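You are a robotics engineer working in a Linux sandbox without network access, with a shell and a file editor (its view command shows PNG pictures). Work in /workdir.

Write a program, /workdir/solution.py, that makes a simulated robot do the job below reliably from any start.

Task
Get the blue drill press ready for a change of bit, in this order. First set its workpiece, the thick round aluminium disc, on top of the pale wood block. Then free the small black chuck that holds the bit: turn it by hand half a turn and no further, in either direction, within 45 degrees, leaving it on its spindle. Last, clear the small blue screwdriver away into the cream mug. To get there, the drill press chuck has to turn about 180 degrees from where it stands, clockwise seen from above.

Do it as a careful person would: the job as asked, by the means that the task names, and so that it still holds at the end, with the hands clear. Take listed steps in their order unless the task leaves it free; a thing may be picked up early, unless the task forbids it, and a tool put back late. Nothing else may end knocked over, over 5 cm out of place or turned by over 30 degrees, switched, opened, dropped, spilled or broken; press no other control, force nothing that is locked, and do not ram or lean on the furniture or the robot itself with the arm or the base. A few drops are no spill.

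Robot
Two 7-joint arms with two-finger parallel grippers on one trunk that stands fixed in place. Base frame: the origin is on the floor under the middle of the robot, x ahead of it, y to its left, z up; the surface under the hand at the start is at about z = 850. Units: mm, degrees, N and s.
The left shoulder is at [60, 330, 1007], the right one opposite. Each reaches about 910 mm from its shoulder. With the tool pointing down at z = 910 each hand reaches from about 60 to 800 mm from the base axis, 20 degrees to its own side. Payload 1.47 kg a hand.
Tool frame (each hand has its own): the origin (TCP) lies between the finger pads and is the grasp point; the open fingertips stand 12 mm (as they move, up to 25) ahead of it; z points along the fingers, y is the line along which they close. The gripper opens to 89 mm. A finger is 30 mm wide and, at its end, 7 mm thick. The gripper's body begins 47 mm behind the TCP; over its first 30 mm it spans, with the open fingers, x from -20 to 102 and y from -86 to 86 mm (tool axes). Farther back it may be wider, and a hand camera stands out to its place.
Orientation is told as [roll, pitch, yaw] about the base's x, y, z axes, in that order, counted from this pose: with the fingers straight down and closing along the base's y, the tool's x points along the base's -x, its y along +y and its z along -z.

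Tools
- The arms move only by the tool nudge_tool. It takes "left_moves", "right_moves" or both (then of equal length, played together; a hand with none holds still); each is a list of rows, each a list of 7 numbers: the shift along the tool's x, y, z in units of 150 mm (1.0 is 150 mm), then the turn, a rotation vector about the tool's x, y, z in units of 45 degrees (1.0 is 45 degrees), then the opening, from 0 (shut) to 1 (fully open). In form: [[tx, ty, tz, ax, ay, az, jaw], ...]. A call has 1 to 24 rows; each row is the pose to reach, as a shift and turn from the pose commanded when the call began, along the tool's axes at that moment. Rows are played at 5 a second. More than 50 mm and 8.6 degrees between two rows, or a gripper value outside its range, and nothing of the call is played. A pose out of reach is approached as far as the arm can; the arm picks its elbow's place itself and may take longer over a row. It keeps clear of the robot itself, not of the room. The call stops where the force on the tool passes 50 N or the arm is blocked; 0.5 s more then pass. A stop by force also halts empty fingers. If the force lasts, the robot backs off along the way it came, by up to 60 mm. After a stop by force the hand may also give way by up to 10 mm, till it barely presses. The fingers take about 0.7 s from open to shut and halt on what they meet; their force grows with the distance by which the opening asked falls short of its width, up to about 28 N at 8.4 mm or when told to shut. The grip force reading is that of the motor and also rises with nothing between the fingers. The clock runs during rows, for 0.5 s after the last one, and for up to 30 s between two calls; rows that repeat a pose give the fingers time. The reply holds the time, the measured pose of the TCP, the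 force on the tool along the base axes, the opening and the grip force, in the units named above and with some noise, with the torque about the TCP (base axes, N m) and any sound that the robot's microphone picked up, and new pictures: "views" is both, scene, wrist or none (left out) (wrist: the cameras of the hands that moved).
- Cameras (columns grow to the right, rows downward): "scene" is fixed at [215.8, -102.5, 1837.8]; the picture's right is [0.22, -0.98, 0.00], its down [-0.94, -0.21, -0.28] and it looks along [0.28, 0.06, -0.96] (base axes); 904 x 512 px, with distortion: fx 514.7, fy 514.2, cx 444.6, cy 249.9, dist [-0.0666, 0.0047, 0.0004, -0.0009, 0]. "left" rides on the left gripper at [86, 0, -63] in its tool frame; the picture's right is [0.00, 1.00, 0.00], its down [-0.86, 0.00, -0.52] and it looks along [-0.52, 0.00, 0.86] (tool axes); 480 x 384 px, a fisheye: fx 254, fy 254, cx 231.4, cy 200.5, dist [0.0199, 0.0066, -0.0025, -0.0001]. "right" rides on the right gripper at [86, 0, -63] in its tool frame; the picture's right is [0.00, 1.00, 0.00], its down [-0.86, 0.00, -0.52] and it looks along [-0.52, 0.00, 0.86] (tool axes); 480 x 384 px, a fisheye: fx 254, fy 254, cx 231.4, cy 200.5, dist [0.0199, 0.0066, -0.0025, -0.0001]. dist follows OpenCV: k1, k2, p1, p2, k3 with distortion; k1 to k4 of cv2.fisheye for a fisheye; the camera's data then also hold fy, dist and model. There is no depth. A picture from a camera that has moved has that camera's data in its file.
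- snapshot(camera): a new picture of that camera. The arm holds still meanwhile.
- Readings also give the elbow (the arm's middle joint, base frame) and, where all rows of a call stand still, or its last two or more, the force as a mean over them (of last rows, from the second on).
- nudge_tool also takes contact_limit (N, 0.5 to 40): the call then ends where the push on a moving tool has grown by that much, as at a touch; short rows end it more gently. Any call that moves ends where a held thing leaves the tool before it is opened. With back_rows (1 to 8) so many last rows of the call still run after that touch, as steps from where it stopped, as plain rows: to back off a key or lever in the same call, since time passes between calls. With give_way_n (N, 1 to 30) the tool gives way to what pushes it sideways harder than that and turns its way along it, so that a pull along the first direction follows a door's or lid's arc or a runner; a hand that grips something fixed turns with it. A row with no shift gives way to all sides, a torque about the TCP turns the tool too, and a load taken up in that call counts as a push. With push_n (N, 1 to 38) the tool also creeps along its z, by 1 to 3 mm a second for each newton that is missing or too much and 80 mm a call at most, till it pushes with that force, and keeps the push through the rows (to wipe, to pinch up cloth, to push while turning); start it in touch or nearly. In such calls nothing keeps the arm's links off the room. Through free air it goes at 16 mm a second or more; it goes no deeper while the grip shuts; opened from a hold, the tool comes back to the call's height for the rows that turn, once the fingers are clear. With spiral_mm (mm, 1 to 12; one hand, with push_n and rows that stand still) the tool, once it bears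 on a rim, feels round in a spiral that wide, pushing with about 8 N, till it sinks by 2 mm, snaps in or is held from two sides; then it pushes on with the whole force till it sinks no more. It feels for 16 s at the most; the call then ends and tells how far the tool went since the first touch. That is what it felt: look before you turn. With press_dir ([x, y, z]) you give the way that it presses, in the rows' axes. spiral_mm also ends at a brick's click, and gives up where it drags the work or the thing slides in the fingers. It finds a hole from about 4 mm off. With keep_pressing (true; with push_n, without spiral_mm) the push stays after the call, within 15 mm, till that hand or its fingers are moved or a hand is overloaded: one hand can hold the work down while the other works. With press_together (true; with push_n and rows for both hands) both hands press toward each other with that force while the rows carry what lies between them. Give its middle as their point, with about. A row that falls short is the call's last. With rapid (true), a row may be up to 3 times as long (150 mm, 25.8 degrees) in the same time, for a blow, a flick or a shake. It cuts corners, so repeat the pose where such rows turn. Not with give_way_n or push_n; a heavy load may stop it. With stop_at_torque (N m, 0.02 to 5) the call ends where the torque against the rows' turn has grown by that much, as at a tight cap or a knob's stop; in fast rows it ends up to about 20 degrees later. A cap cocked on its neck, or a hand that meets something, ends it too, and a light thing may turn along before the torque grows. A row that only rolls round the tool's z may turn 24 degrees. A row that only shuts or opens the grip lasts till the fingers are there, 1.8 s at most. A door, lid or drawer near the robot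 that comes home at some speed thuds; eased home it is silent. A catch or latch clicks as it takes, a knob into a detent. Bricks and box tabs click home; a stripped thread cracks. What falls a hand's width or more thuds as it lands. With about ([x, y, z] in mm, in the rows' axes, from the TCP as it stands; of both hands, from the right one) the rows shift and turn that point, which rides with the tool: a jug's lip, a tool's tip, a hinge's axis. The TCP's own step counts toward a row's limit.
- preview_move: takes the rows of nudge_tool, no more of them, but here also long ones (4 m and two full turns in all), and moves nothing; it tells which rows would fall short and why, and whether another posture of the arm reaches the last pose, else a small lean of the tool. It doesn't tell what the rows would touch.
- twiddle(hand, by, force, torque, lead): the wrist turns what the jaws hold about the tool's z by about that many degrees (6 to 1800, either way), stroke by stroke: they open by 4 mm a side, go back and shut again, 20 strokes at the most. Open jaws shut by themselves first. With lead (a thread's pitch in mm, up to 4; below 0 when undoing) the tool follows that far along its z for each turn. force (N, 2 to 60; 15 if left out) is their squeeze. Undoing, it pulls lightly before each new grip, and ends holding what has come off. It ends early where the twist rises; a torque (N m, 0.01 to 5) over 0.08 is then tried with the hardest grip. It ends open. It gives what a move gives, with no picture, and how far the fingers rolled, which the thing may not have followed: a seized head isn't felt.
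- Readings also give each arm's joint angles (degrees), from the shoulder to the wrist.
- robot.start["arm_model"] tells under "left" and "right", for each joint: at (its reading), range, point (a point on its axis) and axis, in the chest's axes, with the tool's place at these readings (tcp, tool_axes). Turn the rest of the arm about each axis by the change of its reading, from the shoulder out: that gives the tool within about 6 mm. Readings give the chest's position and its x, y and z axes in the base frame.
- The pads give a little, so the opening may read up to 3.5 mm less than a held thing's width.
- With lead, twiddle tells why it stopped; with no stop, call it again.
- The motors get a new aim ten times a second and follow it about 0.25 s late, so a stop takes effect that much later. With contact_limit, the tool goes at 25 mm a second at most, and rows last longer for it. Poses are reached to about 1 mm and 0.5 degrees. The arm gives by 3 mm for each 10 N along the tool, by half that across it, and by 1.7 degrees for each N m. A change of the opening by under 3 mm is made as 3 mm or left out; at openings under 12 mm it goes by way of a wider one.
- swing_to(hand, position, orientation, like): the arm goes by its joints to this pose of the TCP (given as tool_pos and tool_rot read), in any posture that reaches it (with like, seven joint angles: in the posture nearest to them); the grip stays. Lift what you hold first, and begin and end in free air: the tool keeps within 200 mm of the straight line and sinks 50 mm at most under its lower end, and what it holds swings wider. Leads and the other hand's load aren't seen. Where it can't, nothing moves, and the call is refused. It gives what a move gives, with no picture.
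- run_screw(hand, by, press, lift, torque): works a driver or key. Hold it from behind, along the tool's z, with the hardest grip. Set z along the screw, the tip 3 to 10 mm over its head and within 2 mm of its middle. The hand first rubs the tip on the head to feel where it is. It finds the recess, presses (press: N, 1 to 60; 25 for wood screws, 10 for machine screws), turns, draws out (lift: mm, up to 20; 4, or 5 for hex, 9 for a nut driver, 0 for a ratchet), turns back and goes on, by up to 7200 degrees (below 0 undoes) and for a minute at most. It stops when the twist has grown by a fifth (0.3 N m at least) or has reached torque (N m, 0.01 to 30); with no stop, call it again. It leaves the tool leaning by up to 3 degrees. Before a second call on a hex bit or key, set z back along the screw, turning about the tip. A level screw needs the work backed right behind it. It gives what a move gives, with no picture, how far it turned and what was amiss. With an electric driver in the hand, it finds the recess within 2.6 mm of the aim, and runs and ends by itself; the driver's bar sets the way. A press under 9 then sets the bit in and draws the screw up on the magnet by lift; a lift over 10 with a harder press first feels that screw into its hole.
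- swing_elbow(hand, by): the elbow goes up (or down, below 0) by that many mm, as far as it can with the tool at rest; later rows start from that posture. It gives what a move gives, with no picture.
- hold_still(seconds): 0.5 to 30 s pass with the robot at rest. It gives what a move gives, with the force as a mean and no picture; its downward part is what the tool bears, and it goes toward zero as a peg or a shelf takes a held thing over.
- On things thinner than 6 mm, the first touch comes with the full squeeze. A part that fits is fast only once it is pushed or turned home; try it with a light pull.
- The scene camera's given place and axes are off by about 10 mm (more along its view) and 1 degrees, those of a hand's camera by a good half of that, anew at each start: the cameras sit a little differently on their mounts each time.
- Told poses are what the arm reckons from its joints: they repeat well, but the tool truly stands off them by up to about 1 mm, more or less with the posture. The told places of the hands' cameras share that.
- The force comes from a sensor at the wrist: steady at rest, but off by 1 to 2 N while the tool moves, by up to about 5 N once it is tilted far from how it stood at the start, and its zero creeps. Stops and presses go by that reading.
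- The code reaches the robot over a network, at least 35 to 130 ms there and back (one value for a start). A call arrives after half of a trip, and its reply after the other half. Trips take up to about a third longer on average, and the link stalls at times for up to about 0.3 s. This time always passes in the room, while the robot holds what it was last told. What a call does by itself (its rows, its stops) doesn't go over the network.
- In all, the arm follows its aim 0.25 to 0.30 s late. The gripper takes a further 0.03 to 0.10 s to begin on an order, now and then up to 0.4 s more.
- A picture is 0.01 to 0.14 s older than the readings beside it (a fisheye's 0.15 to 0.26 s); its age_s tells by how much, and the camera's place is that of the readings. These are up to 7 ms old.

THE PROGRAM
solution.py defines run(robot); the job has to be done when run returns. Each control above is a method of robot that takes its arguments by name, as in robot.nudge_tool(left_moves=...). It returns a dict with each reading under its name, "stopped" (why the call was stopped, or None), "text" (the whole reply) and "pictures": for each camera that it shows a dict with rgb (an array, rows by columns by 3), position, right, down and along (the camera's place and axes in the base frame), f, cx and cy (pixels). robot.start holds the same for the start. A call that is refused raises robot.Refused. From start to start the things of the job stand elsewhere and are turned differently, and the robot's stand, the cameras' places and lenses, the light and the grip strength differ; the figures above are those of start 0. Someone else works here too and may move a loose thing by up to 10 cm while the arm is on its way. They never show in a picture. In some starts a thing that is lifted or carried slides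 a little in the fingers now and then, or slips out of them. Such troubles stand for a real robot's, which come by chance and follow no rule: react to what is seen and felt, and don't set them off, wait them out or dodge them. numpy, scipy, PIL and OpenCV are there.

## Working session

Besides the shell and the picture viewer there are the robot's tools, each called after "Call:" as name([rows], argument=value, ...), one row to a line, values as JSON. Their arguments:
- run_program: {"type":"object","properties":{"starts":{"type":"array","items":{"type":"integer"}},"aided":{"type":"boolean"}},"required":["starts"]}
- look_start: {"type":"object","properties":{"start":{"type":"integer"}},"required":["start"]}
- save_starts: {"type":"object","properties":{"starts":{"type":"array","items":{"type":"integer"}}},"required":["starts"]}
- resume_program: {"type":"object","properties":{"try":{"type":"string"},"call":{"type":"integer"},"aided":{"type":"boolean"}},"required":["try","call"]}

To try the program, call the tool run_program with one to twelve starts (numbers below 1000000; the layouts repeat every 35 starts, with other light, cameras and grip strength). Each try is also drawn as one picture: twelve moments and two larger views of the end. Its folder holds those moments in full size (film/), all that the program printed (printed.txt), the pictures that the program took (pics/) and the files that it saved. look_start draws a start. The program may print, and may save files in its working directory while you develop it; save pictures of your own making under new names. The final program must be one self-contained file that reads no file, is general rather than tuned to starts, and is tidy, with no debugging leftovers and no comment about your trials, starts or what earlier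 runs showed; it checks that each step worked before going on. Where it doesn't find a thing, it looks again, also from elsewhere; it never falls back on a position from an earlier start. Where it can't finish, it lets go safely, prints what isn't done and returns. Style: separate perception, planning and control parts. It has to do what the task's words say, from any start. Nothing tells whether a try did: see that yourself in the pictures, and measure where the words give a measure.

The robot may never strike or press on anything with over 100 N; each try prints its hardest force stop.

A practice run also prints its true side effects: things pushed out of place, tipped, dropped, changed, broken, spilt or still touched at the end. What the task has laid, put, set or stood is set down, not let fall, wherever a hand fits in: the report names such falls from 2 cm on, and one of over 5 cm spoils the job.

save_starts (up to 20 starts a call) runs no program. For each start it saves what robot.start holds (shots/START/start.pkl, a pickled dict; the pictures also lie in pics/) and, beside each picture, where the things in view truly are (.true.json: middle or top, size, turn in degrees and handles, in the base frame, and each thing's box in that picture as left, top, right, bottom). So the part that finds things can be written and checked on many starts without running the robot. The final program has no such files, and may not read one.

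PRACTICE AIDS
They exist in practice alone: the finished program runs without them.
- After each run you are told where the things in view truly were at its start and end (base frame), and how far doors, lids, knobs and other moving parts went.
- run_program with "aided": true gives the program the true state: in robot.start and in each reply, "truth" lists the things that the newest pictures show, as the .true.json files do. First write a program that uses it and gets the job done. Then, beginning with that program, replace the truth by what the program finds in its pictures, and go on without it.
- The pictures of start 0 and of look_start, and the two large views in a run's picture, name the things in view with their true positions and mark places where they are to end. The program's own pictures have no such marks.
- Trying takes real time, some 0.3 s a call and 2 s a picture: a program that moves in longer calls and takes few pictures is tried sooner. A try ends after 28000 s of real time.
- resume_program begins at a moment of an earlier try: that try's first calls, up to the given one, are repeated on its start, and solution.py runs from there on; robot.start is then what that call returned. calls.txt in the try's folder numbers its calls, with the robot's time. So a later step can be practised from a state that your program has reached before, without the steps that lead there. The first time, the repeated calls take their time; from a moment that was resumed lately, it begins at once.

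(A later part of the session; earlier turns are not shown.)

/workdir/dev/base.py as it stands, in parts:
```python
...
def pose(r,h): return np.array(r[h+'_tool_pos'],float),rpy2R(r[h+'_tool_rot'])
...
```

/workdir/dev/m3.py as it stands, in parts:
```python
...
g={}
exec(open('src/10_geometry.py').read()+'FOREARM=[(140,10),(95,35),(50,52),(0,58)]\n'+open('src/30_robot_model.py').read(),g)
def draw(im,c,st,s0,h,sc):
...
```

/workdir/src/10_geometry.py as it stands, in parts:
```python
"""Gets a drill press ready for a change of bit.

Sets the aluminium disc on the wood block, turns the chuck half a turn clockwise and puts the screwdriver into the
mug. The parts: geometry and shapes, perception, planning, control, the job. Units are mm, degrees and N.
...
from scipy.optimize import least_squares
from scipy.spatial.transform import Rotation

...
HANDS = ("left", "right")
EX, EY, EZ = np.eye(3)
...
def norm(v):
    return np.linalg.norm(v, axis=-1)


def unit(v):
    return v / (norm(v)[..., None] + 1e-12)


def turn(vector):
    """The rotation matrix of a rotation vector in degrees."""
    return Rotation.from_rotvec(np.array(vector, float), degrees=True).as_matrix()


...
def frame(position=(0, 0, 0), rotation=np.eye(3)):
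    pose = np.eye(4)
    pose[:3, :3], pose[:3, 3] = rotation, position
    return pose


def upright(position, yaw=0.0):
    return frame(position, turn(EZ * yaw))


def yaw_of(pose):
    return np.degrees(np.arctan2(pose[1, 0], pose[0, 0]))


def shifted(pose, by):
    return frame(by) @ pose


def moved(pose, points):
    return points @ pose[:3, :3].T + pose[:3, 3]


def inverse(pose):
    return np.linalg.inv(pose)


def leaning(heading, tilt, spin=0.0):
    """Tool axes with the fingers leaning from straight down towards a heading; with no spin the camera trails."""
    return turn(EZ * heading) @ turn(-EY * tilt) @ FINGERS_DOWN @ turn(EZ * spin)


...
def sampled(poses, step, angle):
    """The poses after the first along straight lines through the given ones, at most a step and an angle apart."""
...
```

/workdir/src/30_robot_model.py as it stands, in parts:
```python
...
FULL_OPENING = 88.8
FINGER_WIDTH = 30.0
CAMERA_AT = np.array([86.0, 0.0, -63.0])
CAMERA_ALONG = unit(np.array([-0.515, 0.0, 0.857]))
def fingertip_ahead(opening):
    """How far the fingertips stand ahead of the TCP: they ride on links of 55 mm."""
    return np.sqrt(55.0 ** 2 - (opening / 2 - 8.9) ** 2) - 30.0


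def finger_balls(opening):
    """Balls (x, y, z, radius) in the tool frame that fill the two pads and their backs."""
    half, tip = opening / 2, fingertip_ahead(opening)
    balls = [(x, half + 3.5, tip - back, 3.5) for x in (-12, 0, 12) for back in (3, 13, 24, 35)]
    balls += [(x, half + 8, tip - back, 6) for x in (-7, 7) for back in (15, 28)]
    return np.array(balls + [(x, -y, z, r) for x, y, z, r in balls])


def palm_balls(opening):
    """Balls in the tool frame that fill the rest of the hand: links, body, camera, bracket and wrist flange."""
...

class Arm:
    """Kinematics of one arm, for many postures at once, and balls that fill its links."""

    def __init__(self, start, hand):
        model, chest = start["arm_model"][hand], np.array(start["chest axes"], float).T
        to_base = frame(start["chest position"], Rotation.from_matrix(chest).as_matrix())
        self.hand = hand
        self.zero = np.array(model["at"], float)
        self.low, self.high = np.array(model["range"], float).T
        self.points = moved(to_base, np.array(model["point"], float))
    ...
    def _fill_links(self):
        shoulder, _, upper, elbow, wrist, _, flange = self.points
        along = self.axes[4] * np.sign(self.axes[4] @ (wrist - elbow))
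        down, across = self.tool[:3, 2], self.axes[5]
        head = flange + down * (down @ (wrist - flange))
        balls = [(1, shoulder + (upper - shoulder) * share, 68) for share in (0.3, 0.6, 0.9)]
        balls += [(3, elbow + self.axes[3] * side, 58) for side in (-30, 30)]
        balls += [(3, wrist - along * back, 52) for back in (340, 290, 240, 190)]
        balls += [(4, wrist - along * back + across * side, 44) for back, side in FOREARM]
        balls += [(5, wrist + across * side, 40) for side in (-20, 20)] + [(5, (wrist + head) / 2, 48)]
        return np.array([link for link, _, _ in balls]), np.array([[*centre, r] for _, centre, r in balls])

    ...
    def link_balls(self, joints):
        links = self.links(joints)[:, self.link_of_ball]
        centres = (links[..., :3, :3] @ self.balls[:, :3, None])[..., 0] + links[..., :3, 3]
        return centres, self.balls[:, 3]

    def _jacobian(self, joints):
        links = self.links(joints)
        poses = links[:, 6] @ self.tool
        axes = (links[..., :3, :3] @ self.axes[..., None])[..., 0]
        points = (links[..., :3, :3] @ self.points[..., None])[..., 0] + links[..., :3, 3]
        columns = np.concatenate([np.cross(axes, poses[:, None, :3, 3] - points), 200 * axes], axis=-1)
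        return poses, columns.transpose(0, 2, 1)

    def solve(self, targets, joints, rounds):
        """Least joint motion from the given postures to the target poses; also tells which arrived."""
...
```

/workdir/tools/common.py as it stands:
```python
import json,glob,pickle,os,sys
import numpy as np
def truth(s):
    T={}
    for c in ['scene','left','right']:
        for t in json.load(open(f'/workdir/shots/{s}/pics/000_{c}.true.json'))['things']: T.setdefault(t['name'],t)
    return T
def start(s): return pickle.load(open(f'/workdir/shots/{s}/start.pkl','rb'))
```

View /workdir/out/a.png

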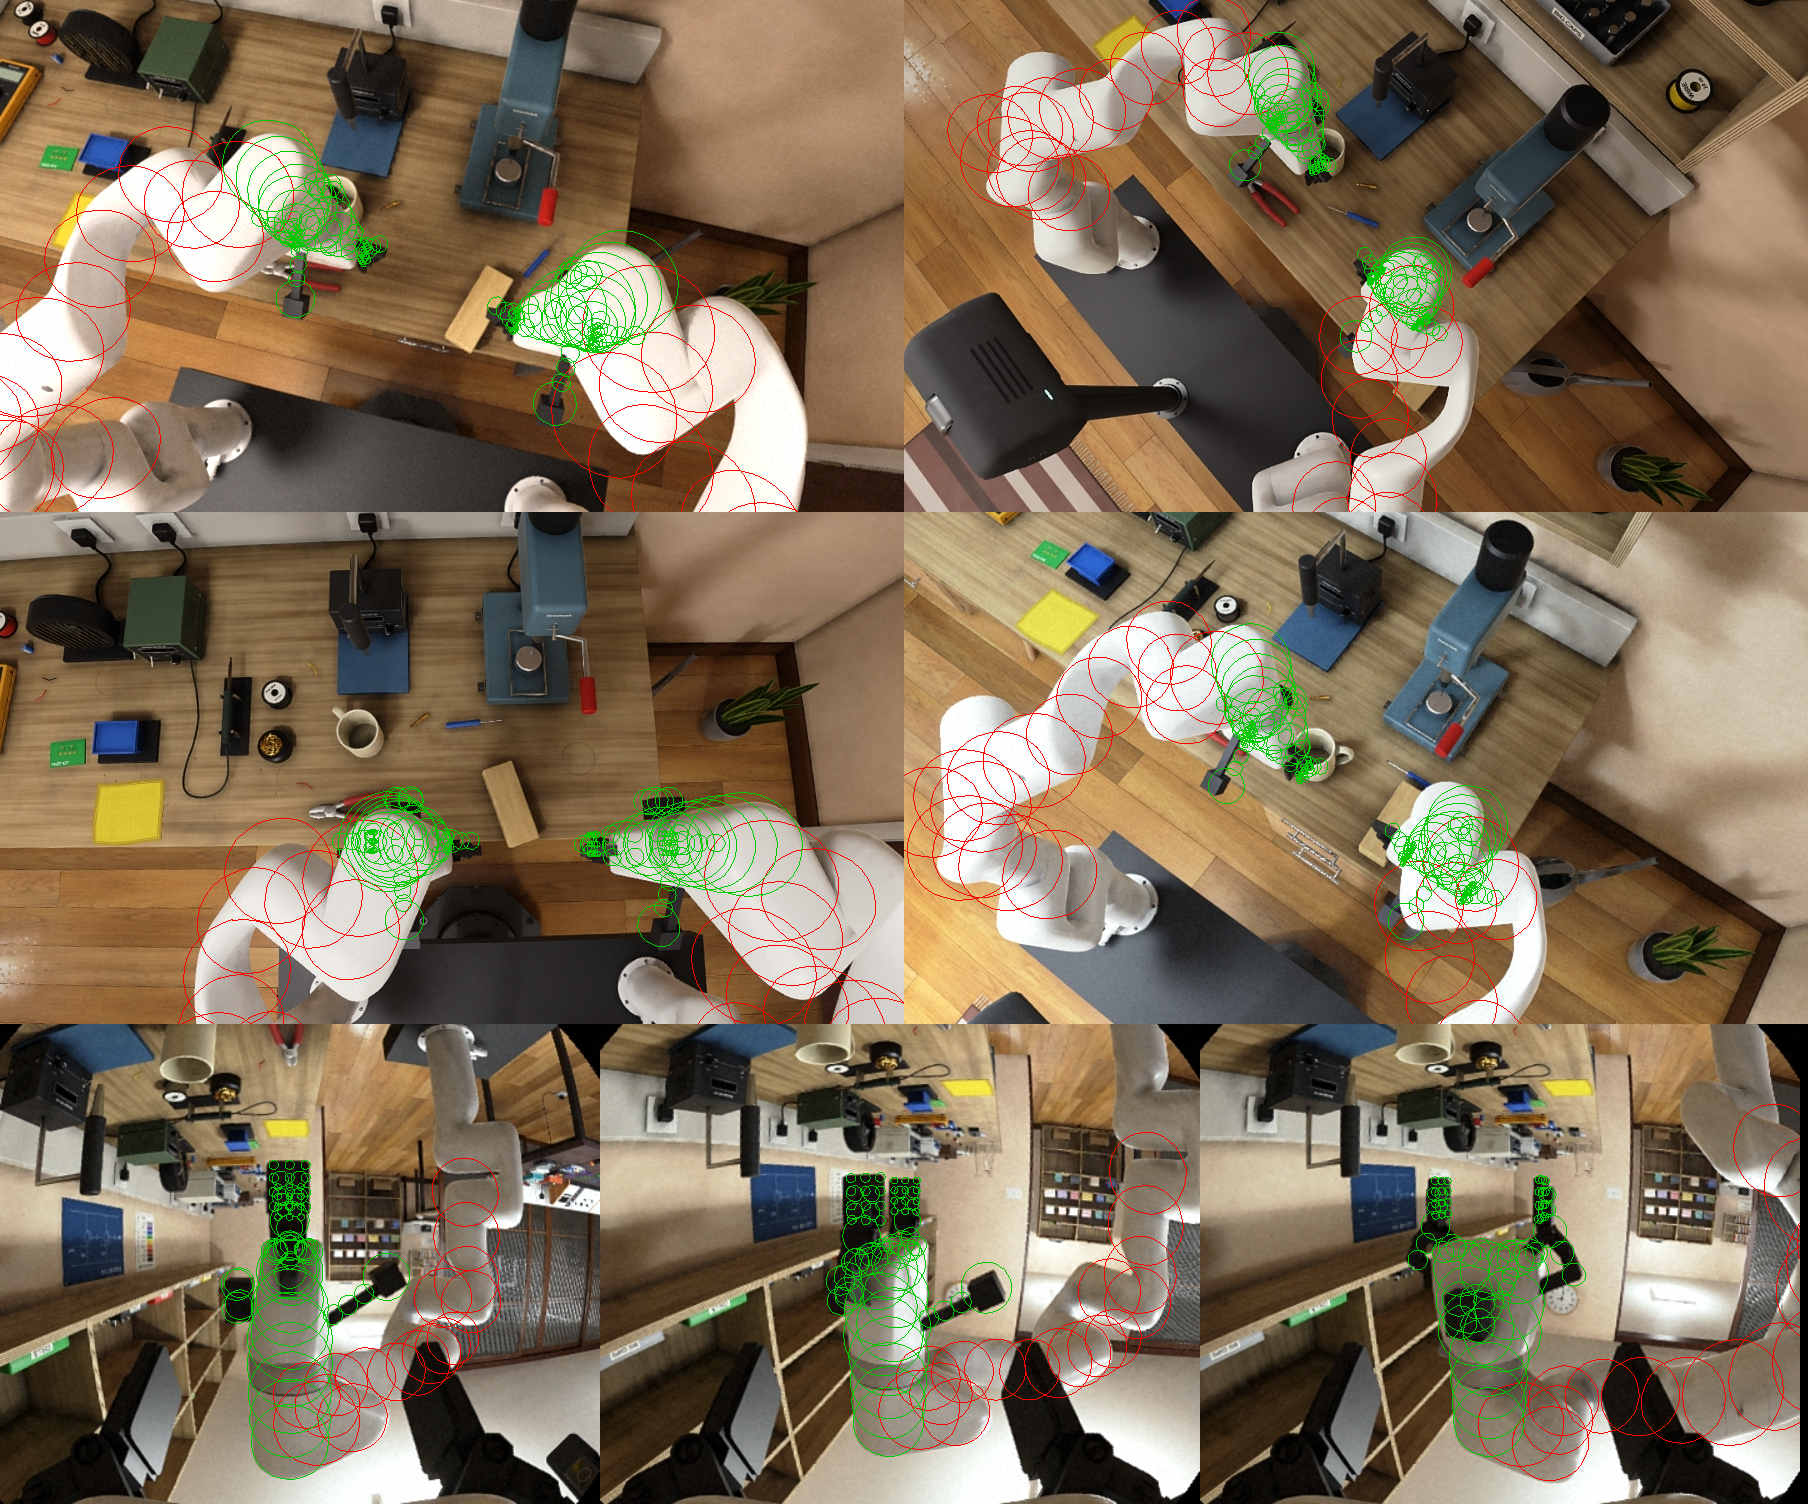

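```bash
cd /workdir; python3 - <<'E'
s=open('src/30_robot_model.py').read()
s=s.replace('''        balls += [(4, wrist - along * back + across * side, 44) for back, side in FOREARM]
''','''        bow = across if self.hand == "left" else -across
        balls += [(4, wrist - along * back + bow * side, 44) for back, side in ((145, 15), (100, 45), (50, 62), (0, 58))]
''')
open('src/30_robot_model.py','w').write(s)
E
cat > src/20_shapes.py <<'E'
# ======================================================================================================================
# Shapes of the things
# ======================================================================================================================

BENCH_Z = 850.0


class Box:
    """A box with rounded edges between two corners."""

    def __init__(self, low, high, rounding=0.0, colour=None):
        self.low, self.high = np.array(low, float), np.array(high, float)
        self.centre, self.core = (self.low + self.high) / 2, (self.high - self.low) / 2 - rounding
        self.rounding, self.colour = rounding, colour

    def distance(self, points):
        out = np.abs(points - self.centre) - self.core
        return norm(np.maximum(out, 0)) + np.minimum(out.max(axis=-1), 0) - self.rounding

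    def outline(self, eye, step):
        """Points on the box's silhouette as seen from the eye, and the outward normals there."""
        points, normals = [np.zeros((0, 3))], [np.zeros((0, 3))]
        eye = eye - self.centre
        for (i, j, k), a, b in itertools.product(((0, 1, 2), (1, 2, 0), (2, 0, 1)), (-1, 1), (-1, 1)):
            corner = np.zeros(3)
            corner[j], corner[k] = a * self.core[j], b * self.core[k]
            sight = eye - corner
            if (a * sight[j] > self.rounding) != (b * sight[k] > self.rounding):
                normal = unit(np.cross(np.eye(3)[i], sight))
                normal *= np.sign(a * normal[j] + b * normal[k])
                along = spread(2 * self.core[i], step)[:, None] * 2 - 1
                points.append(self.centre + corner + normal * self.rounding + along * self.core[i] * np.eye(3)[i])
                normals.append(np.tile(normal, (len(along), 1)))
        return np.concatenate(points), np.concatenate(normals)


class Rod:
    """A cylinder or cone between two points; with a wall it is a cup, open at its end."""

    def __init__(self, start, end, radius, end_radius=None, colour=None, wall=None, floor=0.0):
        self.start, self.end = np.array(start, float), np.array(end, float)
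        self.radii = (radius, end_radius or radius)
        self.axis, self.length = unit(self.end - self.start), norm(self.end - self.start)
        self.colour, self.wall, self.floor = colour, wall, floor
        reach = max(self.radii) * np.sqrt(1 - self.axis ** 2)
        self.low, self.high = np.minimum(self.start, self.end) - reach, np.maximum(self.start, self.end) + reach

    def distance(self, points):
        offset = points - self.start
        along = offset @ self.axis
        radial = np.sqrt(np.maximum((offset * offset).sum(axis=-1) - along ** 2, 0))
        side = radial - np.interp(along, (0, self.length), self.radii)
        if self.wall:
            side = np.maximum(side, np.minimum(-side - self.wall, along - self.floor))
        cap = np.abs(along - self.length / 2) - self.length / 2
        return np.hypot(np.maximum(side, 0), np.maximum(cap, 0)) + np.minimum(np.maximum(side, cap), 0)

    def outline(self, eye, step):
        """Points on both flanks and round both rims, and the outward normals there."""
        u = unit(np.cross(self.axis, eye - self.start))
        v = np.cross(u, self.axis)
        sine = min(0.9, self.radii[0] / abs((eye - self.start) @ v))
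        share = spread(self.length, step)[:, None]
        points, normals = [], []
        for side in (-1, 1):
            normal = side * u * np.sqrt(1 - sine ** 2) + v * sine
            points.append(self.start + share * self.length * self.axis + normal * np.interp(share, (0, 1), self.radii))
            normals.append(np.tile(normal, (len(share), 1)))
        for centre, radius, out in ((self.start, self.radii[0], -self.axis), (self.end, self.radii[1], self.axis)):
            angles = 2 * np.pi * spread(2 * np.pi * radius, step)[:, None]
            radial = u * np.cos(angles) + v * np.sin(angles)
            sight = eye - centre - radius * radial
            facing, open_to_eye = (sight * radial).sum(axis=1) > 0, sight @ out > 0
            seen = facing != open_to_eye if self.colour != "any" else facing | open_to_eye
            points.append((centre + radius * radial)[seen])
            normals.append(unit(radial + out)[seen])
        return np.concatenate(points), np.concatenate(normals)


def spread(length, step):
    count = max(2, round(length / step))
    return (np.arange(count) + 0.5) / count


@dataclass(eq=False)
class Thing:
    name: str
    solids: tuple
    pose: np.ndarray = field(default_factory=frame)

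    def at(self, pose):
        return replace(self, pose=pose)

    @property
    def position(self):
        return self.pose[:3, 3]

    def distance(self, points, limit=60.0):
        """Signed distance of points from the thing, cut off at a limit."""
        local = moved(inverse(self.pose), points)
        low = np.min([solid.low for solid in self.solids], axis=0) - limit
        high = np.max([solid.high for solid in self.solids], axis=0) + limit
        near = ((local > low) & (local < high)).all(axis=-1)
        result = np.full(near.shape, limit)
        if near.any():
            local = local[near]
            result[near] = np.minimum(np.min([solid.distance(local) for solid in self.solids], axis=0), limit)
        return result


PRESS_TABLE = 35.0
CHUCK_TOP, CHUCK_WIDTH = 167.0, 21.0
DISC_WIDTH, DISC_HEIGHT = 52.0, 24.0
BLOCK_SIZE = np.array([160.0, 60.0, 43.0])
MUG_RADIUS, MUG_HEIGHT, MUG_WALL, MUG_FLOOR = 39.0, 95.0, 4.0, 8.0
HANDLE_LENGTH, HANDLE_WIDTH, SHAFT_LENGTH = 66.0, 11.0, 54.0
DRIVER_TIP = EX * (HANDLE_LENGTH / 2 + SHAFT_LENGTH)

# The origin of the press is on the bench under its spindle, with x towards the column.
PRESS = Thing("drill press", (
    Box((-80, -85, 0), (160, 85, PRESS_TABLE), 6, "teal"),
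    Box((-40, -42, 250), (160, 42, 345), 10, "teal"),
    Rod((0, 0, 135), (0, 0, CHUCK_TOP), 6.5, 11, "black"),
    Rod((-88, -75, 190), (-148, -75, 190), 13, colour="red"),
    Rod((0, 0, CHUCK_TOP), (0, 0, 250), 11),
    Rod((0, 0, 84), (0, 0, 135), 2),
    Rod((-15, 0, 190), (-15, -79, 190), 5),
    Rod((-15, -75, 190), (-88, -75, 190), 5),
    Rod((-40, 0, 293), (-60, 0, 293), 9),
    Rod((130, 0, 35), (130, 0, 250), 15),
    Rod((115, 0, 345), (115, 0, 480), 45),
    Box((-72, -38, 30), (72, 38, 38)),
    Box((-55, -100, 0), (-30, 100, 20)),
    Box((110, -100, 0), (135, 100, 20)),
))
DISC = Thing("disc", (Rod((0, 0, 0), (0, 0, DISC_HEIGHT), DISC_WIDTH / 2, colour="any"),))
BLOCK = Thing("block", (Box(BLOCK_SIZE * (-0.5, -0.5, 0), BLOCK_SIZE * (0.5, 0.5, 1), 1, "any"),))
# The mug's handle is on its x side.
MUG = Thing("mug", (
    Rod((0, 0, 0), (0, 0, MUG_HEIGHT), MUG_RADIUS, colour="any", wall=MUG_WALL, floor=MUG_FLOOR),
    Box((37, -7, 22), (77, 7, 88), 6),
))
# The screwdriver's origin is the middle of its handle, with x towards the tip.
DRIVER = Thing("screwdriver", (
    Rod(-EX * HANDLE_LENGTH / 2, EX * HANDLE_LENGTH / 2, HANDLE_WIDTH / 2, colour="blue"),
    Rod(EX * HANDLE_LENGTH / 2, DRIVER_TIP, 1.5),
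))

# Balls (x, y, z, radius) that fill the things which are carried.
FILLING = {
    DISC.name: np.array([(14 * np.cos(a), 14 * np.sin(a), 12, 12) for a in np.arange(8) * np.pi / 4]),
    DRIVER.name: np.array([(x, 0, 0, 5.5 if x < 30 else 2) for x in np.linspace(-28, DRIVER_TIP[0] - 2, 12)]),
}


E
cat > src/50_planning.py <<'E'
# ======================================================================================================================
# Planning
# ======================================================================================================================

NO_LOAD = np.zeros((0, 4))
TRUNK = Thing("trunk", (
    Box((-220, -450, 600), (170, 450, 750)),
    Rod((60, 330, 750), (60, 330, 1040), 75),
    Rod((60, -330, 750), (60, -330, 1040), 75),
    Box((-260, -130, 750), (-20, 130, 1800)),
))


@dataclass
class Room:
    """What the arms must not touch: things, clutter, all below a floor and all behind a wall."""
    things: list
    floor: float
    wall: float
    clutter: object = None

    def without(self, *names):
        return replace(self, things=[thing for thing in self.things if thing.name not in names])

    def distance(self, points, limit=100.0):
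        result = np.minimum(points[..., 2] - self.floor, self.wall - points[..., 0])
        for thing in self.things:
            result = np.minimum(result, thing.distance(points, limit))
        return np.minimum(result, self.clutter.distance(points)) if self.clutter else result

    def clearance(self, poses, balls):
        """For each tool pose, the least gap between the room and the balls that ride with the tool."""
        if not len(balls):
            return np.full(len(poses), np.inf)
        return (self.distance(riding(poses, balls), 70.0) - balls[:, 3]).min(axis=1)


def riding(poses, balls):
    return balls[:, :3] @ poses[:, :3, :3].transpose(0, 2, 1) + poses[:, None, :3, 3]


def load_of(name, hold):
    """The balls of a carried thing in the tool frame; hold is its pose there."""
    return np.column_stack([moved(hold, FILLING[name][:, :3]), FILLING[name][:, 3]])


@dataclass
class Leg:
    """A straight-line motion of the tool through poses, with one opening and load."""
    poses: list
    opening: float
    load: np.ndarray = field(default_factory=lambda: NO_LOAD)


@dataclass
class Visit:
    """One way to do something: in from free air to where the fingers act, and out again."""
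    way_in: Leg
    way_out: Leg
    cost: float = 0.0
    hold: np.ndarray = None
    kind: tuple = ()

    @property
    def entry(self):
        return self.way_in.poses[0]

    @property
    def spot(self):
        return self.way_in.poses[-1]


@dataclass
class Plan:
    hand: str
    visit: Visit
    first: np.ndarray
    last: np.ndarray
    cost: float


def backed(pose, by):
    return pose @ frame(-EZ * by)


def stay(pose, opening=FULL_OPENING, load=NO_LOAD, cost=0.0):
    leg = Leg([pose], opening, load)
    return Visit(leg, leg, cost)


def rest_visits(hand):
    side = 1 if hand == "left" else -1
    return [stay(frame((220, side * 600, 1200), leaning(heading, 0))) for heading in range(0, 360, 30)]


def look_visits(target, headings, tilts, distances):
    """Poses whose camera looks at a target; each list begins with the value that is liked best."""
    visits = []
    for (i, heading), (j, tilt), (k, distance) in itertools.product(*map(enumerate, (headings, tilts, distances))):
        axes = leaning(heading, tilt)
        visits.append(stay(frame(target - axes @ (CAMERA_AT + CAMERA_ALONG * distance), axes), cost=2.0 * (i + j + k)))
    return visits


def pinch(point, axes, width):
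    """The tool pose that puts the lowest spot of the fingertips, closed to a width, at a point."""
    corner = np.array([-np.sign(round(axes[2, 0], 2)) * FINGER_WIDTH / 2, 0, fingertip_ahead(width)])
    return frame(point - axes @ corner, axes)


def disc_picks(disc):
    visits = []
    for heading, tilt in itertools.product(range(-180, 180, 10), (0, 30, 35, 40, 45, 50)):
        spot = pinch(disc.position + EZ * 6, leaning(heading, tilt), DISC_WIDTH)
        back = -turn(EZ * heading) @ EX * min(1, tilt)
        hold = inverse(spot) @ upright(disc.position, heading)
        way_in = Leg([shifted(backed(spot, 100), back * 30), backed(spot, 40), spot], DISC_WIDTH + 26)
        way_out = Leg([spot, shifted(spot, EZ * 12 + back * 4), shifted(spot, EZ * 14 + back * 45),
                       shifted(spot, EZ * 70 + back * 90)], DISC_WIDTH, load_of(DISC.name, hold))
        visits.append(Visit(way_in, way_out, 0.0, hold, (tilt,)))
    return visits


def disc_places(block, hold):
    visits = []
    for heading, along in itertools.product(range(-180, 180, 10), (0, -20, 20)):
        spot = upright(moved(block.pose, np.array([along, 0, BLOCK_SIZE[2]])), heading) @ inverse(hold)
        way_in = Leg([shifted(backed(spot, 65), EZ * 20), shifted(spot, EZ * 14), spot], DISC_WIDTH,
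                     load_of(DISC.name, hold))
        way_out = Leg([spot, backed(spot, 45), backed(spot, 120)], DISC_WIDTH + 26)
        visits.append(Visit(way_in, way_out, abs(along) / 8, hold))
    return visits


def chuck_grip(press, heading, tilt):
    """The pads' upper edges cross the spindle just under the quill, where the chuck is widest."""
    axes = leaning(heading, tilt)
    edge = np.array([-FINGER_WIDTH / 2, 0, fingertip_ahead(CHUCK_WIDTH) - 17])
    height = CHUCK_TOP - 4 - 5 / np.tan(np.radians(tilt))
    return frame(moved(press.pose, EZ * height) - axes @ edge, axes)


def swung(pose, pivot, angle):
    """A pose turned about the upright line through a pivot."""
    return upright(pivot, angle) @ shifted(pose, -pivot)


def chuck_visits(press):
    visits = []
    for heading, tilt, stroke in itertools.product(range(20, -91, -5), (55, 65, 75, 85), (45, 30, 20)):
        spot = chuck_grip(press, yaw_of(press.pose) + heading, tilt)
        arc = [swung(spot, press.position, -angle) for angle in np.linspace(0, stroke, 6)]
        way_in = Leg([backed(spot, 120), backed(spot, 45), spot], CHUCK_WIDTH + 22)
        way_out = Leg(arc + [backed(arc[-1], 45), backed(arc[-1], 120)], CHUCK_WIDTH + 22)
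        visits.append(Visit(way_in, way_out, 30 / stroke, kind=(stroke,)))
    return visits


def driver_picks(driver):
    """Grips on the handle with the fingers leaning towards the tip, so that it can be turned to hang down."""
    visits = []
    for lean, spin, along in itertools.product((0, 15, 30, 45), (0, 180), (-24, -14, -4)):
        point = moved(driver.pose, EX * (along + (6 if lean == 0 else 0))) - EZ * (HANDLE_WIDTH / 2 - 1.2)
        spot = pinch(point, leaning(yaw_of(driver.pose), lean, spin), HANDLE_WIDTH)
        hold = inverse(spot) @ driver.pose
        for aside in [np.zeros(3)] + [turn(EZ * angle) @ EX * 50 for angle in range(0, 360, 60)]:
            low, high = shifted(spot, EZ * 25), shifted(spot, EZ * 100 + aside)
            way_in = Leg([high, low, spot], HANDLE_WIDTH + 20)
            way_out = Leg([spot, low, high], HANDLE_WIDTH, load_of(DRIVER.name, hold))
            visits.append(Visit(way_in, way_out, lean / 45 + norm(aside) / 100 + (along + 24) / 40, hold,
                                (lean, spin, along)))
    return visits


def driver_places(mug, hold):
    """The screwdriver goes tip first to the mug's floor, upright or slanting a little."""
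    visits = []
    for heading, slant, off in itertools.product(range(-180, 180, 15), (0, 10, 20), (0, -8, 8)):
        ahead = turn(EZ * heading) @ EX
        axes = turn(EZ * heading) @ turn(EY * (90 + slant)) @ turn(EX * 180)
        tip = mug.position + EZ * MUG_FLOOR + ahead * (off - slant * 0.8)
        spot = frame(tip - axes @ DRIVER_TIP, axes) @ inverse(hold)
        above = shifted(spot, -axes[:, 0] * (MUG_HEIGHT + 25) / np.cos(np.radians(slant)))
        way_in = Leg([shifted(above, -ahead * 30), above, spot], HANDLE_WIDTH, load_of(DRIVER.name, hold))
        way_out = Leg([spot, backed(spot, 40), shifted(backed(spot, 90), EZ * 50)], HANDLE_WIDTH + 20)
        visits.append(Visit(way_in, way_out, slant / 20 + abs(off) / 16, hold))
    return visits


class Planner:
    """Chooses among visits and postures, and finds ways between postures."""

    def __init__(self, arms, joints_of):
        self.arms, self.joints_of = arms, joints_of
        self.random = np.random.default_rng(0)

    def plans(self, room, visits, hands=HANDS, spare=0.0, keep=90):
        """All plans that do one of the visits without touching the room, the best first."""
        rated = [(self._hand_cost(room, visit, spare), visit) for visit in visits]
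        rated = [pair for pair in rated if np.isfinite(pair[0])]
        plans = []
        for hand in hands:
            shoulder = self.arms[hand].points[0]
            within = [pair for pair in rated if norm(backed(pair[1].spot, 247)[:3, 3] - shoulder) < 720]
            plans += self._postures(room, hand, sorted(within, key=lambda pair: pair[0])[:keep], spare)
        return sorted(plans, key=lambda plan: plan.cost)

    @staticmethod
    def _track(leg):
        return np.array(leg.poses[:1] + sampled(leg.poses, 20, 10))

    def _hand_cost(self, room, visit, spare):
        cost = visit.cost
        for leg, free_end in ((visit.way_in, 0), (visit.way_out, -1)):
            track = self._track(leg)
            palm = room.clearance(track, palm_balls(leg.opening)) - spare
            if palm.min() < 4:
                return np.inf
            tips = room.clearance(track, np.concatenate([finger_balls(leg.opening), leg.load])) - spare
            if tips.min() < -0.5 or min(tips[free_end], palm[free_end]) < 12:
                return np.inf
            cost += 20 / min(palm.min(), 30)
        return cost

    def _seeds(self, hand, entries):
        """Postures to start the search from: the present one, and elbow and wrist on either side."""
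        arm = self.arms[hand]
        towards = entries[:, :2, 3] - arm.points[0, :2]
        azimuth = np.degrees(np.arctan2(towards[:, 1], towards[:, 0])) * arm.axes[0, 2]
        seeds = [np.tile(self.joints_of(hand), (len(entries), 1))]
        for swivel, (roll, bend) in itertools.product((-40, 0, 40), ((0, 70), (-90, 30), (90, 30), (-150, -40), (150, -40))):
            seed = np.tile([0.0, 10, swivel, 90, roll, bend, 0], (len(entries), 1))
            seed[:, 0] = azimuth - swivel
            miss = arm.poses(seed)[:, :3, :3].transpose(0, 2, 1) @ entries[:, :3, :3]
            sense = np.sign(arm.axes[6] @ arm.tool[:3, 2])
            seed[:, 6] = sense * np.degrees(np.arctan2(miss[:, 1, 0] - miss[:, 0, 1], miss[:, 0, 0] + miss[:, 1, 1]))
            seeds.append(seed)
        return np.stack(seeds, axis=1)

    def _postures(self, room, hand, rated, spare):
        """Follows each visit with the arm as its own controller would, from several postures."""
        if not rated:
            return []
        arm = self.arms[hand]
        tracks = [np.concatenate([self._track(visit.way_in), self._track(visit.way_out)]) for _, visit in rated]
        length = max(map(len, tracks))
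        tracks = np.array([track[np.minimum(np.arange(length), len(track) - 1)] for track in tracks])
        seeds = self._seeds(hand, tracks[:, 0])
        which = np.repeat(np.arange(len(rated)), seeds.shape[1])
        first = joints = seeds.reshape(-1, 7)
        strain = np.zeros(len(which))
        for step in range(length):
            before = joints
            joints, good = arm.solve(tracks[which, step], joints, 4 if step else 25)
            if step:
                good &= np.abs(joints - before).max(axis=1) < 25
            else:
                first = joints
            limits, ease = arm.room(joints), arm.ease(joints)
            good &= (limits > 8) & (ease > 25)
            strain = np.maximum(strain, 15 / np.minimum(limits, 30) + 60 / np.clip(ease, 1, 80))
            if step % 3 == 0 or step == length - 1:
                gap = self._arm_clearance(room, hand, joints) - spare
                good &= gap > 10
                strain = np.maximum(strain, 40 / np.clip(gap, 1, 100))
            which, first, joints, strain = which[good], first[good], joints[good], strain[good]
            if not len(which):
                return []
        here = self.joints_of(hand)
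        return [Plan(hand, rated[index][1], start, end, rated[index][0] + extra + travel(here, start) / 2)
                for index, start, end, extra in zip(which, first, joints, strain)]

    def _arm_clearance(self, room, hand, joints, other_too=False):
        """The least gap between the arm's links and the room, and between the arm and the robot itself."""
        arm = self.arms[hand]
        centres, radii = arm.link_balls(joints)
        gap = (room.distance(centres) - radii).min(axis=1)
        lower, upper = arm.link_of_ball > 1, arm.link_of_ball <= 3
        gap = np.minimum(gap, (TRUNK.distance(centres[:, lower], 150) - radii[lower]).min(axis=1))
        palm = riding(arm.poses(joints), HAND_HULL)
        gap = np.minimum(gap, (TRUNK.distance(palm, 150) - HAND_HULL[:, 3]).min(axis=1))
        gap = np.minimum(gap, gap_of_balls(palm, HAND_HULL[:, 3], centres[:, upper], radii[upper]))
        if other_too:
            other = self.arms[other_hand(hand)]
            others, other_radii = other.all_balls(self.joints_of(other.hand))
            gap = np.minimum(gap, gap_of_balls(*arm.all_balls(joints), others, other_radii) - 15)
        return gap

    def route(self, room, hand, start, goal, opening, load=NO_LOAD):
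        """Postures from start to goal with clear straight joint motions between them, or None."""
        arm = self.arms[hand]
        balls = np.concatenate([finger_balls(opening)[::3], palm_balls(opening), load])
        ends = arm.poses(np.array([start, goal]))[:, :3, 3]

        def gaps(joints):
            poses = arm.poses(joints)
            gap = np.minimum(room.clearance(poses, balls), self._arm_clearance(room, hand, joints, True))
            if len(load):
                gap[distance_from_line(poses[:, :3, 3], *ends) > 170] = 0
            return gap

        end_gaps = gaps(np.array([start, goal]))
        if end_gaps[1] < 5:
            return None

        def clear(joints):
            away = np.abs(joints[:, None] - [start, goal]).max(axis=2)
            return gaps(joints) > np.minimum(30, (end_gaps - 3 + 0.5 * np.maximum(away - 6, 0)).min(axis=1))

        for scatter in (15, 30, 50):
            nodes = start + self.random.random((250, 1)) * (goal - start) + self.random.normal(0, scatter, (250, 7))
            nodes = nodes[(arm.room(nodes) > 10) & (arm.ease(nodes) > 30)]
            nodes = np.concatenate([[start, goal], nodes[clear(nodes)] if len(nodes) else nodes])
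            path = shortest_clear_path(nodes, clear)
            if path is not None:
                return path
        return None


def travel(a, b):
    return norm((a - b) * (1, 1, 1, 1, 0.7, 0.7, 0.5)) / 50


def other_hand(hand):
    return HANDS[1 - HANDS.index(hand)]


def gap_of_balls(centres, radii, others, other_radii):
    return (norm(centres[:, :, None] - others[:, None]) - radii[:, None] - other_radii).min(axis=(1, 2))


def distance_from_line(points, a, b):
    share = np.clip((points - a) @ (b - a) / ((b - a) @ (b - a) + 1e-9), 0, 1)
    return norm(points - a - share[:, None] * (b - a))


def shortest_clear_path(nodes, clear):
    """From node 0 to node 1; a link is checked only once the shortest path needs it."""
    lengths = travel(nodes[:, None], nodes[None]) + 0.1
    checked = set()
    for _ in range(250):
        previous = dijkstra(lengths, indices=0, return_predecessors=True)[1]
        if previous[1] < 0:
            return None
        path = [1]
        while path[0] != 0:
            path.insert(0, previous[path[0]])
        for a, b in zip(path, path[1:]):
            count = int(np.abs(nodes[a] - nodes[b]).max() / 2.5) + 2
            if (a, b) not in checked and not clear(np.linspace(nodes[a], nodes[b], count)).all():
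                lengths[a, b] = lengths[b, a] = np.inf
                break
            checked.add((a, b))
        else:
            return nodes[path]
    return None


E
python3 - <<'E'
s=open('/workdir/src/30_robot_model.py').read()
s=s.replace('''class Arm:
''','''HAND_HULL = np.array([(0, 30, -10, 35), (0, -30, -10, 35), (0, 40, -70, 48), (0, -40, -70, 48), (90, 0, -81, 24),
                      (-15, 0, -105, 52), (0, 0, -150, 45)], float)


class Arm:
''')
s=s.replace('''    def _jacobian(self''','''    def all_balls(self, joints):
        """The links and a coarse hull of the hand."""
        centres, radii = self.link_balls(joints)
        hull = riding(self.poses(joints), HAND_HULL)
        return np.concatenate([centres, hull], axis=1), np.concatenate([radii, HAND_HULL[:, 3]])

    def _jacobian(self''')
open('/workdir/src/30_robot_model.py','w').write(s)
s=open('/workdir/src/10_geometry.py').read()
s=s.replace("from scipy.spatial","from scipy.sparse.csgraph import dijkstra\nfrom scipy.spatial")
open('/workdir/src/10_geometry.py','w').write(s)
E
cat > dev/lib.py <<'E'
import sys,glob,types; sys.path[:0]=['/workdir/tools']
from common import *
def source(upto='99'): return ''.join(open(f).read() for f in sorted(glob.glob('/workdir/src/*.py')) if os.path.basename(f)[:2]<=upto)
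def load(upto='99'):
    m=types.ModuleType('sol'); sys.modules['sol']=m; open('/tmp/sol_%d.py'%os.getpid(),'w').write(source(upto)); exec(compile(source(upto),'/tmp/sol_%d.py'%os.getpid(),'exec'),m.__dict__); return m
def true_things(S,T):
    if isinstance(T,list): T={t['name']:t for t in T}
    o={}
    def u(t): a=np.radians(t['yaw']); return np.array([np.cos(a),np.sin(a),0])
    def foot(t): return np.array([*t['centre'][:2],t['centre'][2]-t['size'][2]/2])
    if 'drill press chuck' in T: o[S.PRESS.name]=S.PRESS.at(S.upright([*T['drill press chuck']['centre'][:2],850]))
    if t:=T.get('aluminium paperweight'): o['disc']=S.DISC.at(S.upright(foot(t)))
    if t:=T.get('wood block'): o['block']=S.BLOCK.at(S.upright(foot(t)+[0,0,.5],t['yaw']))
    if t:=T.get('mug'): o['mug']=S.MUG.at(S.upright(foot(t)-19*u(t)+[0,0,.5],t['yaw']))
    if t:=T.get('trimmer screwdriver'): o['screwdriver']=S.DRIVER.at(S.upright(np.array(t['centre'])-27*u(t)-[0,0,.5],t['yaw']))
    return o
E
cat > dev/p1.py <<'E'
from lib import *; import time
S=load('59'); np.set_printoptions(precision=1,suppress=True,linewidth=200)
def desc(p):
    R=p.visit.spot[:3,:3]; z=R[:,2]
    return f"{p.hand[0]} c={p.cost:.1f} k={p.visit.kind} head={np.degrees(np.arctan2(z[1],z[0])):.0f} tilt={np.degrees(np.arccos(np.clip(-z[2],-1,1))):.0f} camz={R[2,0]:.1f} q={p.first.round()}"
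for s in map(int,sys.argv[1:]):
    st=start(s); T=true_things(S,truth(s)); arms={h:S.Arm(st,h) for h in S.HANDS}; P=S.Planner(arms,lambda h:np.array(st[h+'_joint angles']))
    pr=T[S.PRESS.name]; stand=S.Thing('stand',(S.Box((70,245,0),(220,400,110)),S.Rod((0,330,80),(0,330,280),22),S.Box((0,320,230),(150,340,260))),pr.pose)
    room=S.Room(list(T.values())+[stand],850,pr.position[0]+130)
    print('==',s,pr.position)
    for n,picks,places in [('disc',S.disc_picks,lambda h:S.disc_places(T['block'],h)),('screwdriver',S.driver_picks,lambda h:S.driver_places(T['mug'],h))]:
        t=time.time(); pl=P.plans(room.without(n),picks(T[n])); t1=time.time()-t
        done=set();k=0
        for p in pl:
            key=(p.hand,p.visit.kind)
            if key in done: continue
            done.add(key); pp=P.plans(room.without(n),places(p.visit.hold),[p.hand])
            if pp: print('  ',n,len(pl),desc(p),'->',len(pp),desc(pp[0])); k+=1
            if k==2: break
        if not k: print('  NONE',n,len(pl),done)
        print('     t',round(t1,1),round(time.time()-t,1))
    t=time.time(); pl=P.plans(room.without('disc'),S.chuck_visits(pr)); print('   chuck',len(pl),pl and desc(pl[0]),round(time.time()-t,1))
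E
python3 dev/p1.py 0 5 18 34
```

```text
== 0 [ 690. -130.  850.]
  NONE disc 0 set()
     t 0.2 0.2
   screwdriver 102 r c=7.0 k=(15, 180, -24) head=-29 tilt=15 camz=0.3 q=[ 23. -16.  -9. 135. -16.  51.  53.] -> 430 r c=5.6 k=() head=0 tilt=75 camz=-1.0 q=[ 68.  19.  -3.  99. -86.  62. -66.]
   screwdriver 102 l c=7.6 k=(15, 180, -24) head=-29 tilt=15 camz=0.3 q=[59. 45. -6. 53. -2. 68. 27.] -> 640 l c=5.2 k=() head=60 tilt=55 camz=-0.8 q=[ 33.   6.   6. 105. -55.  85. -68.]
     t 0.2 1.5
   chuck 438 r c=4.9 k=(30,) head=-20 tilt=75 camz=-1.0 q=[ 47.   3.  -4. 126. -95.  60. -53.] 1.3
== 5 [ 790. -130.  850.]
  NONE disc 0 set()
     t 0.2 0.2
  NONE screwdriver 0 set()
     t 0.1 0.1
   chuck 396 r c=5.5 k=(30,) head=-20 tilt=75 camz=-1.0 q=[ 60.  19. -29. 109. -93.  46. -55.] 1.3
== 18 [640.  20. 850.]
  NONE disc 0 set()
     t 0.2 0.2
   screwdriver 281 l c=5.4 k=(15, 0, -14) head=53 tilt=15 camz=-0.3 q=[  46.   16.  -24.   99.   -9.   64. -100.] -> 27 l c=9.5 k=() head=30 tilt=55 camz=0.8 q=[ 15.  14.   5.  99. -64.  46.  89.]
   screwdriver 281 l c=6.1 k=(15, 180, -14) head=53 tilt=15 camz=0.3 q=[ 27.  14.  -3.  98. -15.  65.  84.] -> 28 l c=8.9 k=() head=30 tilt=55 camz=-0.8 q=[ 24.  14.  -4. 100. -62.  44. -91.]
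     t 0.4 1.5
   chuck 389 r c=5.5 k=(20,) head=-20 tilt=75 camz=-1.0 q=[ 60.  19.   2. 106. -83.  75. -57.] 1.3
== 34 [890. -30. 850.]
  NONE disc 0 set()
     t 0.2 0.2
   screwdriver 846 l c=3.3 k=(0, 180, -24) head=0 tilt=0 camz=0.0 q=[  40.   22.  -34.   91.   13.   71. -101.] -> 166 l c=7.3 k=() head=-45 tilt=70 camz=-0.9 q=[ 36.  47. -44.  67. 106.  48.  91.]
   screwdriver 846 l c=3.7 k=(15, 180, -24) head=-105 tilt=15 camz=0.3 q=[  12.   21.   -7.   89.   18.   74. -105.] -> 340 l c=5.8 k=() head=30 tilt=75 camz=-1.0 q=[ 41.  39. -15.  71. -75.  54. -77.]
     t 0.5 1.7
   chuck 11 l c=9.2 k=(20,) head=-20 tilt=65 camz=-0.9 q=[ 59.  43. -40.  80.  91.   5. 115.] 0.5
```

```bash
cd /workdir; cat > dev/p2.py <<'E'
from lib import *
S=load('59'); np.set_printoptions(precision=1,suppress=True,linewidth=200)
T=true_things(S,truth(0)); pr=T[S.PRESS.name]; room=S.Room([pr],850,2000)
for tilt in (40,45,50,55,60):
  for head in (0,-20,-45,-70):
    spot=S.pinch(T['disc'].position+S.EZ*6,S.leaning(head,tilt),52); o=[]
    for B in (S.palm_balls(78),S.finger_balls(78),S.finger_balls(52)):
        d=room.distance(S.riding(spot[None],B))[0]-B[:,3]; o.append((d.min().round(1),B[d.argmin()]))
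    print(tilt,head,o)
E
python3 dev/p2.py
```

```text
40 0 [(np.float64(-0.7), array([-47.,   8., -87.,  14.])), (np.float64(9.3), array([12. , 42.5, 13. ,  3.5])), (np.float64(3.7), array([12. , 29.5, 19.3,  3.5]))]
40 -20 [(np.float64(-0.7), array([-47.,   8., -87.,  14.])), (np.float64(8.5), array([ 12. , -42.5,  13. ,   3.5])), (np.float64(3.7), array([12. , 29.5, 19.3,  3.5]))]
40 -45 [(np.float64(-0.7), array([-47.,   8., -87.,  14.])), (np.float64(8.5), array([12. , 42.5, 13. ,  3.5])), (np.float64(3.7), array([12. , 29.5, 19.3,  3.5]))]
40 -70 [(np.float64(-0.7), array([-47.,   8., -87.,  14.])), (np.float64(8.5), array([12. , 42.5, 13. ,  3.5])), (np.float64(3.7), array([12. , 29.5, 19.3,  3.5]))]
45 0 [(np.float64(9.9), array([-47.,   8., -87.,  14.])), (np.float64(9.0), array([12. , 42.5, 13. ,  3.5])), (np.float64(3.7), array([12. , 29.5, 19.3,  3.5]))]
45 -20 [(np.float64(9.9), array([-47.,   8., -87.,  14.])), (np.float64(8.2), array([ 12. , -42.5,  13. ,   3.5])), (np.float64(3.7), array([12. , 29.5, 19.3,  3.5]))]
45 -45 [(np.float64(8.8), array([ 90.,   0., -81.,  22.])), (np.float64(8.2), array([12. , 42.5, 13. ,  3.5])), (np.float64(3.7), array([12. , 29.5, 19.3,  3.5]))]
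45 -70 [(np.float64(9.9), array([-47.,  -8., -87.,  14.])), (np.float64(8.2), array([12. , 42.5, 13. ,  3.5])), (np.float64(3.7), array([12. , 29.5, 19.3,  3.5]))]
50 0 [(np.float64(20.0), array([   0.,  -14., -135.,   38.])), (np.float64(8.6), array([12. , 42.5, 13. ,  3.5])), (np.float64(3.7), array([12. , 29.5, 19.3,  3.5]))]
50 -20 [(np.float64(20.6), array([-47.,   8., -87.,  14.])), (np.float64(7.7), array([ 12. , -42.5,  13. ,   3.5])), (np.float64(3.7), array([12. , 29.5, 19.3,  3.5]))]
50 -45 [(np.float64(0.6), array([ 90.,   0., -81.,  22.])), (np.float64(7.7), array([12. , 42.5, 13. ,  3.5])), (np.float64(3.7), array([12. , 29.5, 19.3,  3.5]))]
50 -70 [(np.float64(13.8), array([ 90.,   0., -81.,  22.])), (np.float64(7.7), array([12. , 42.5, 13. ,  3.5])), (np.float64(3.7), array([12. , 29.5, 19.3,  3.5]))]
55 0 [(np.float64(16.8), array([ 90.,   0., -81.,  22.])), (np.float64(8.2), array([12. , 42.5, 13. ,  3.5])), (np.float64(3.7), array([12. , 29.5, 19.3,  3.5]))]
55 -20 [(np.float64(16.8), array([ 90.,   0., -81.,  22.])), (np.float64(7.3), array([ 12. , -42.5,  13. ,   3.5])), (np.float64(3.7), array([12. , 29.5, 19.3,  3.5]))]
55 -45 [(np.float64(-6.0), array([ 90.,   0., -81.,  22.])), (np.float64(7.3), array([12. , 42.5, 13. ,  3.5])), (np.float64(3.7), array([12. , 29.5, 19.3,  3.5]))]
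55 -70 [(np.float64(5.4), array([ 90.,   0., -81.,  22.])), (np.float64(7.3), array([12. , 42.5, 13. ,  3.5])), (np.float64(3.7), array([12. , 29.5, 19.3,  3.5]))]
60 0 [(np.float64(5.7), array([ 90.,   0., -81.,  22.])), (np.float64(7.7), array([12. , 42.5, 13. ,  3.5])), (np.float64(3.6), array([12. , 29.5, 19.3,  3.5]))]
60 -20 [(np.float64(5.7), array([ 90.,   0., -81.,  22.])), (np.float64(6.7), array([ 12. , -42.5,  13. ,   3.5])), (np.float64(3.6), array([12. , 29.5, 19.3,  3.5]))]
60 -45 [(np.float64(-8.9), array([ 90.,   0., -81.,  22.])), (np.float64(6.7), array([12. , 42.5, 13. ,  3.5])), (np.float64(3.6), array([12. , 29.5, 19.3,  3.5]))]
60 -70 [(np.float64(-1.2), array([ 90.,   0., -81.,  22.])), (np.float64(6.7), array([12. , 42.5, 13. ,  3.5])), (np.float64(3.6), array([12. , 29.5, 19.3,  3.5]))]
```

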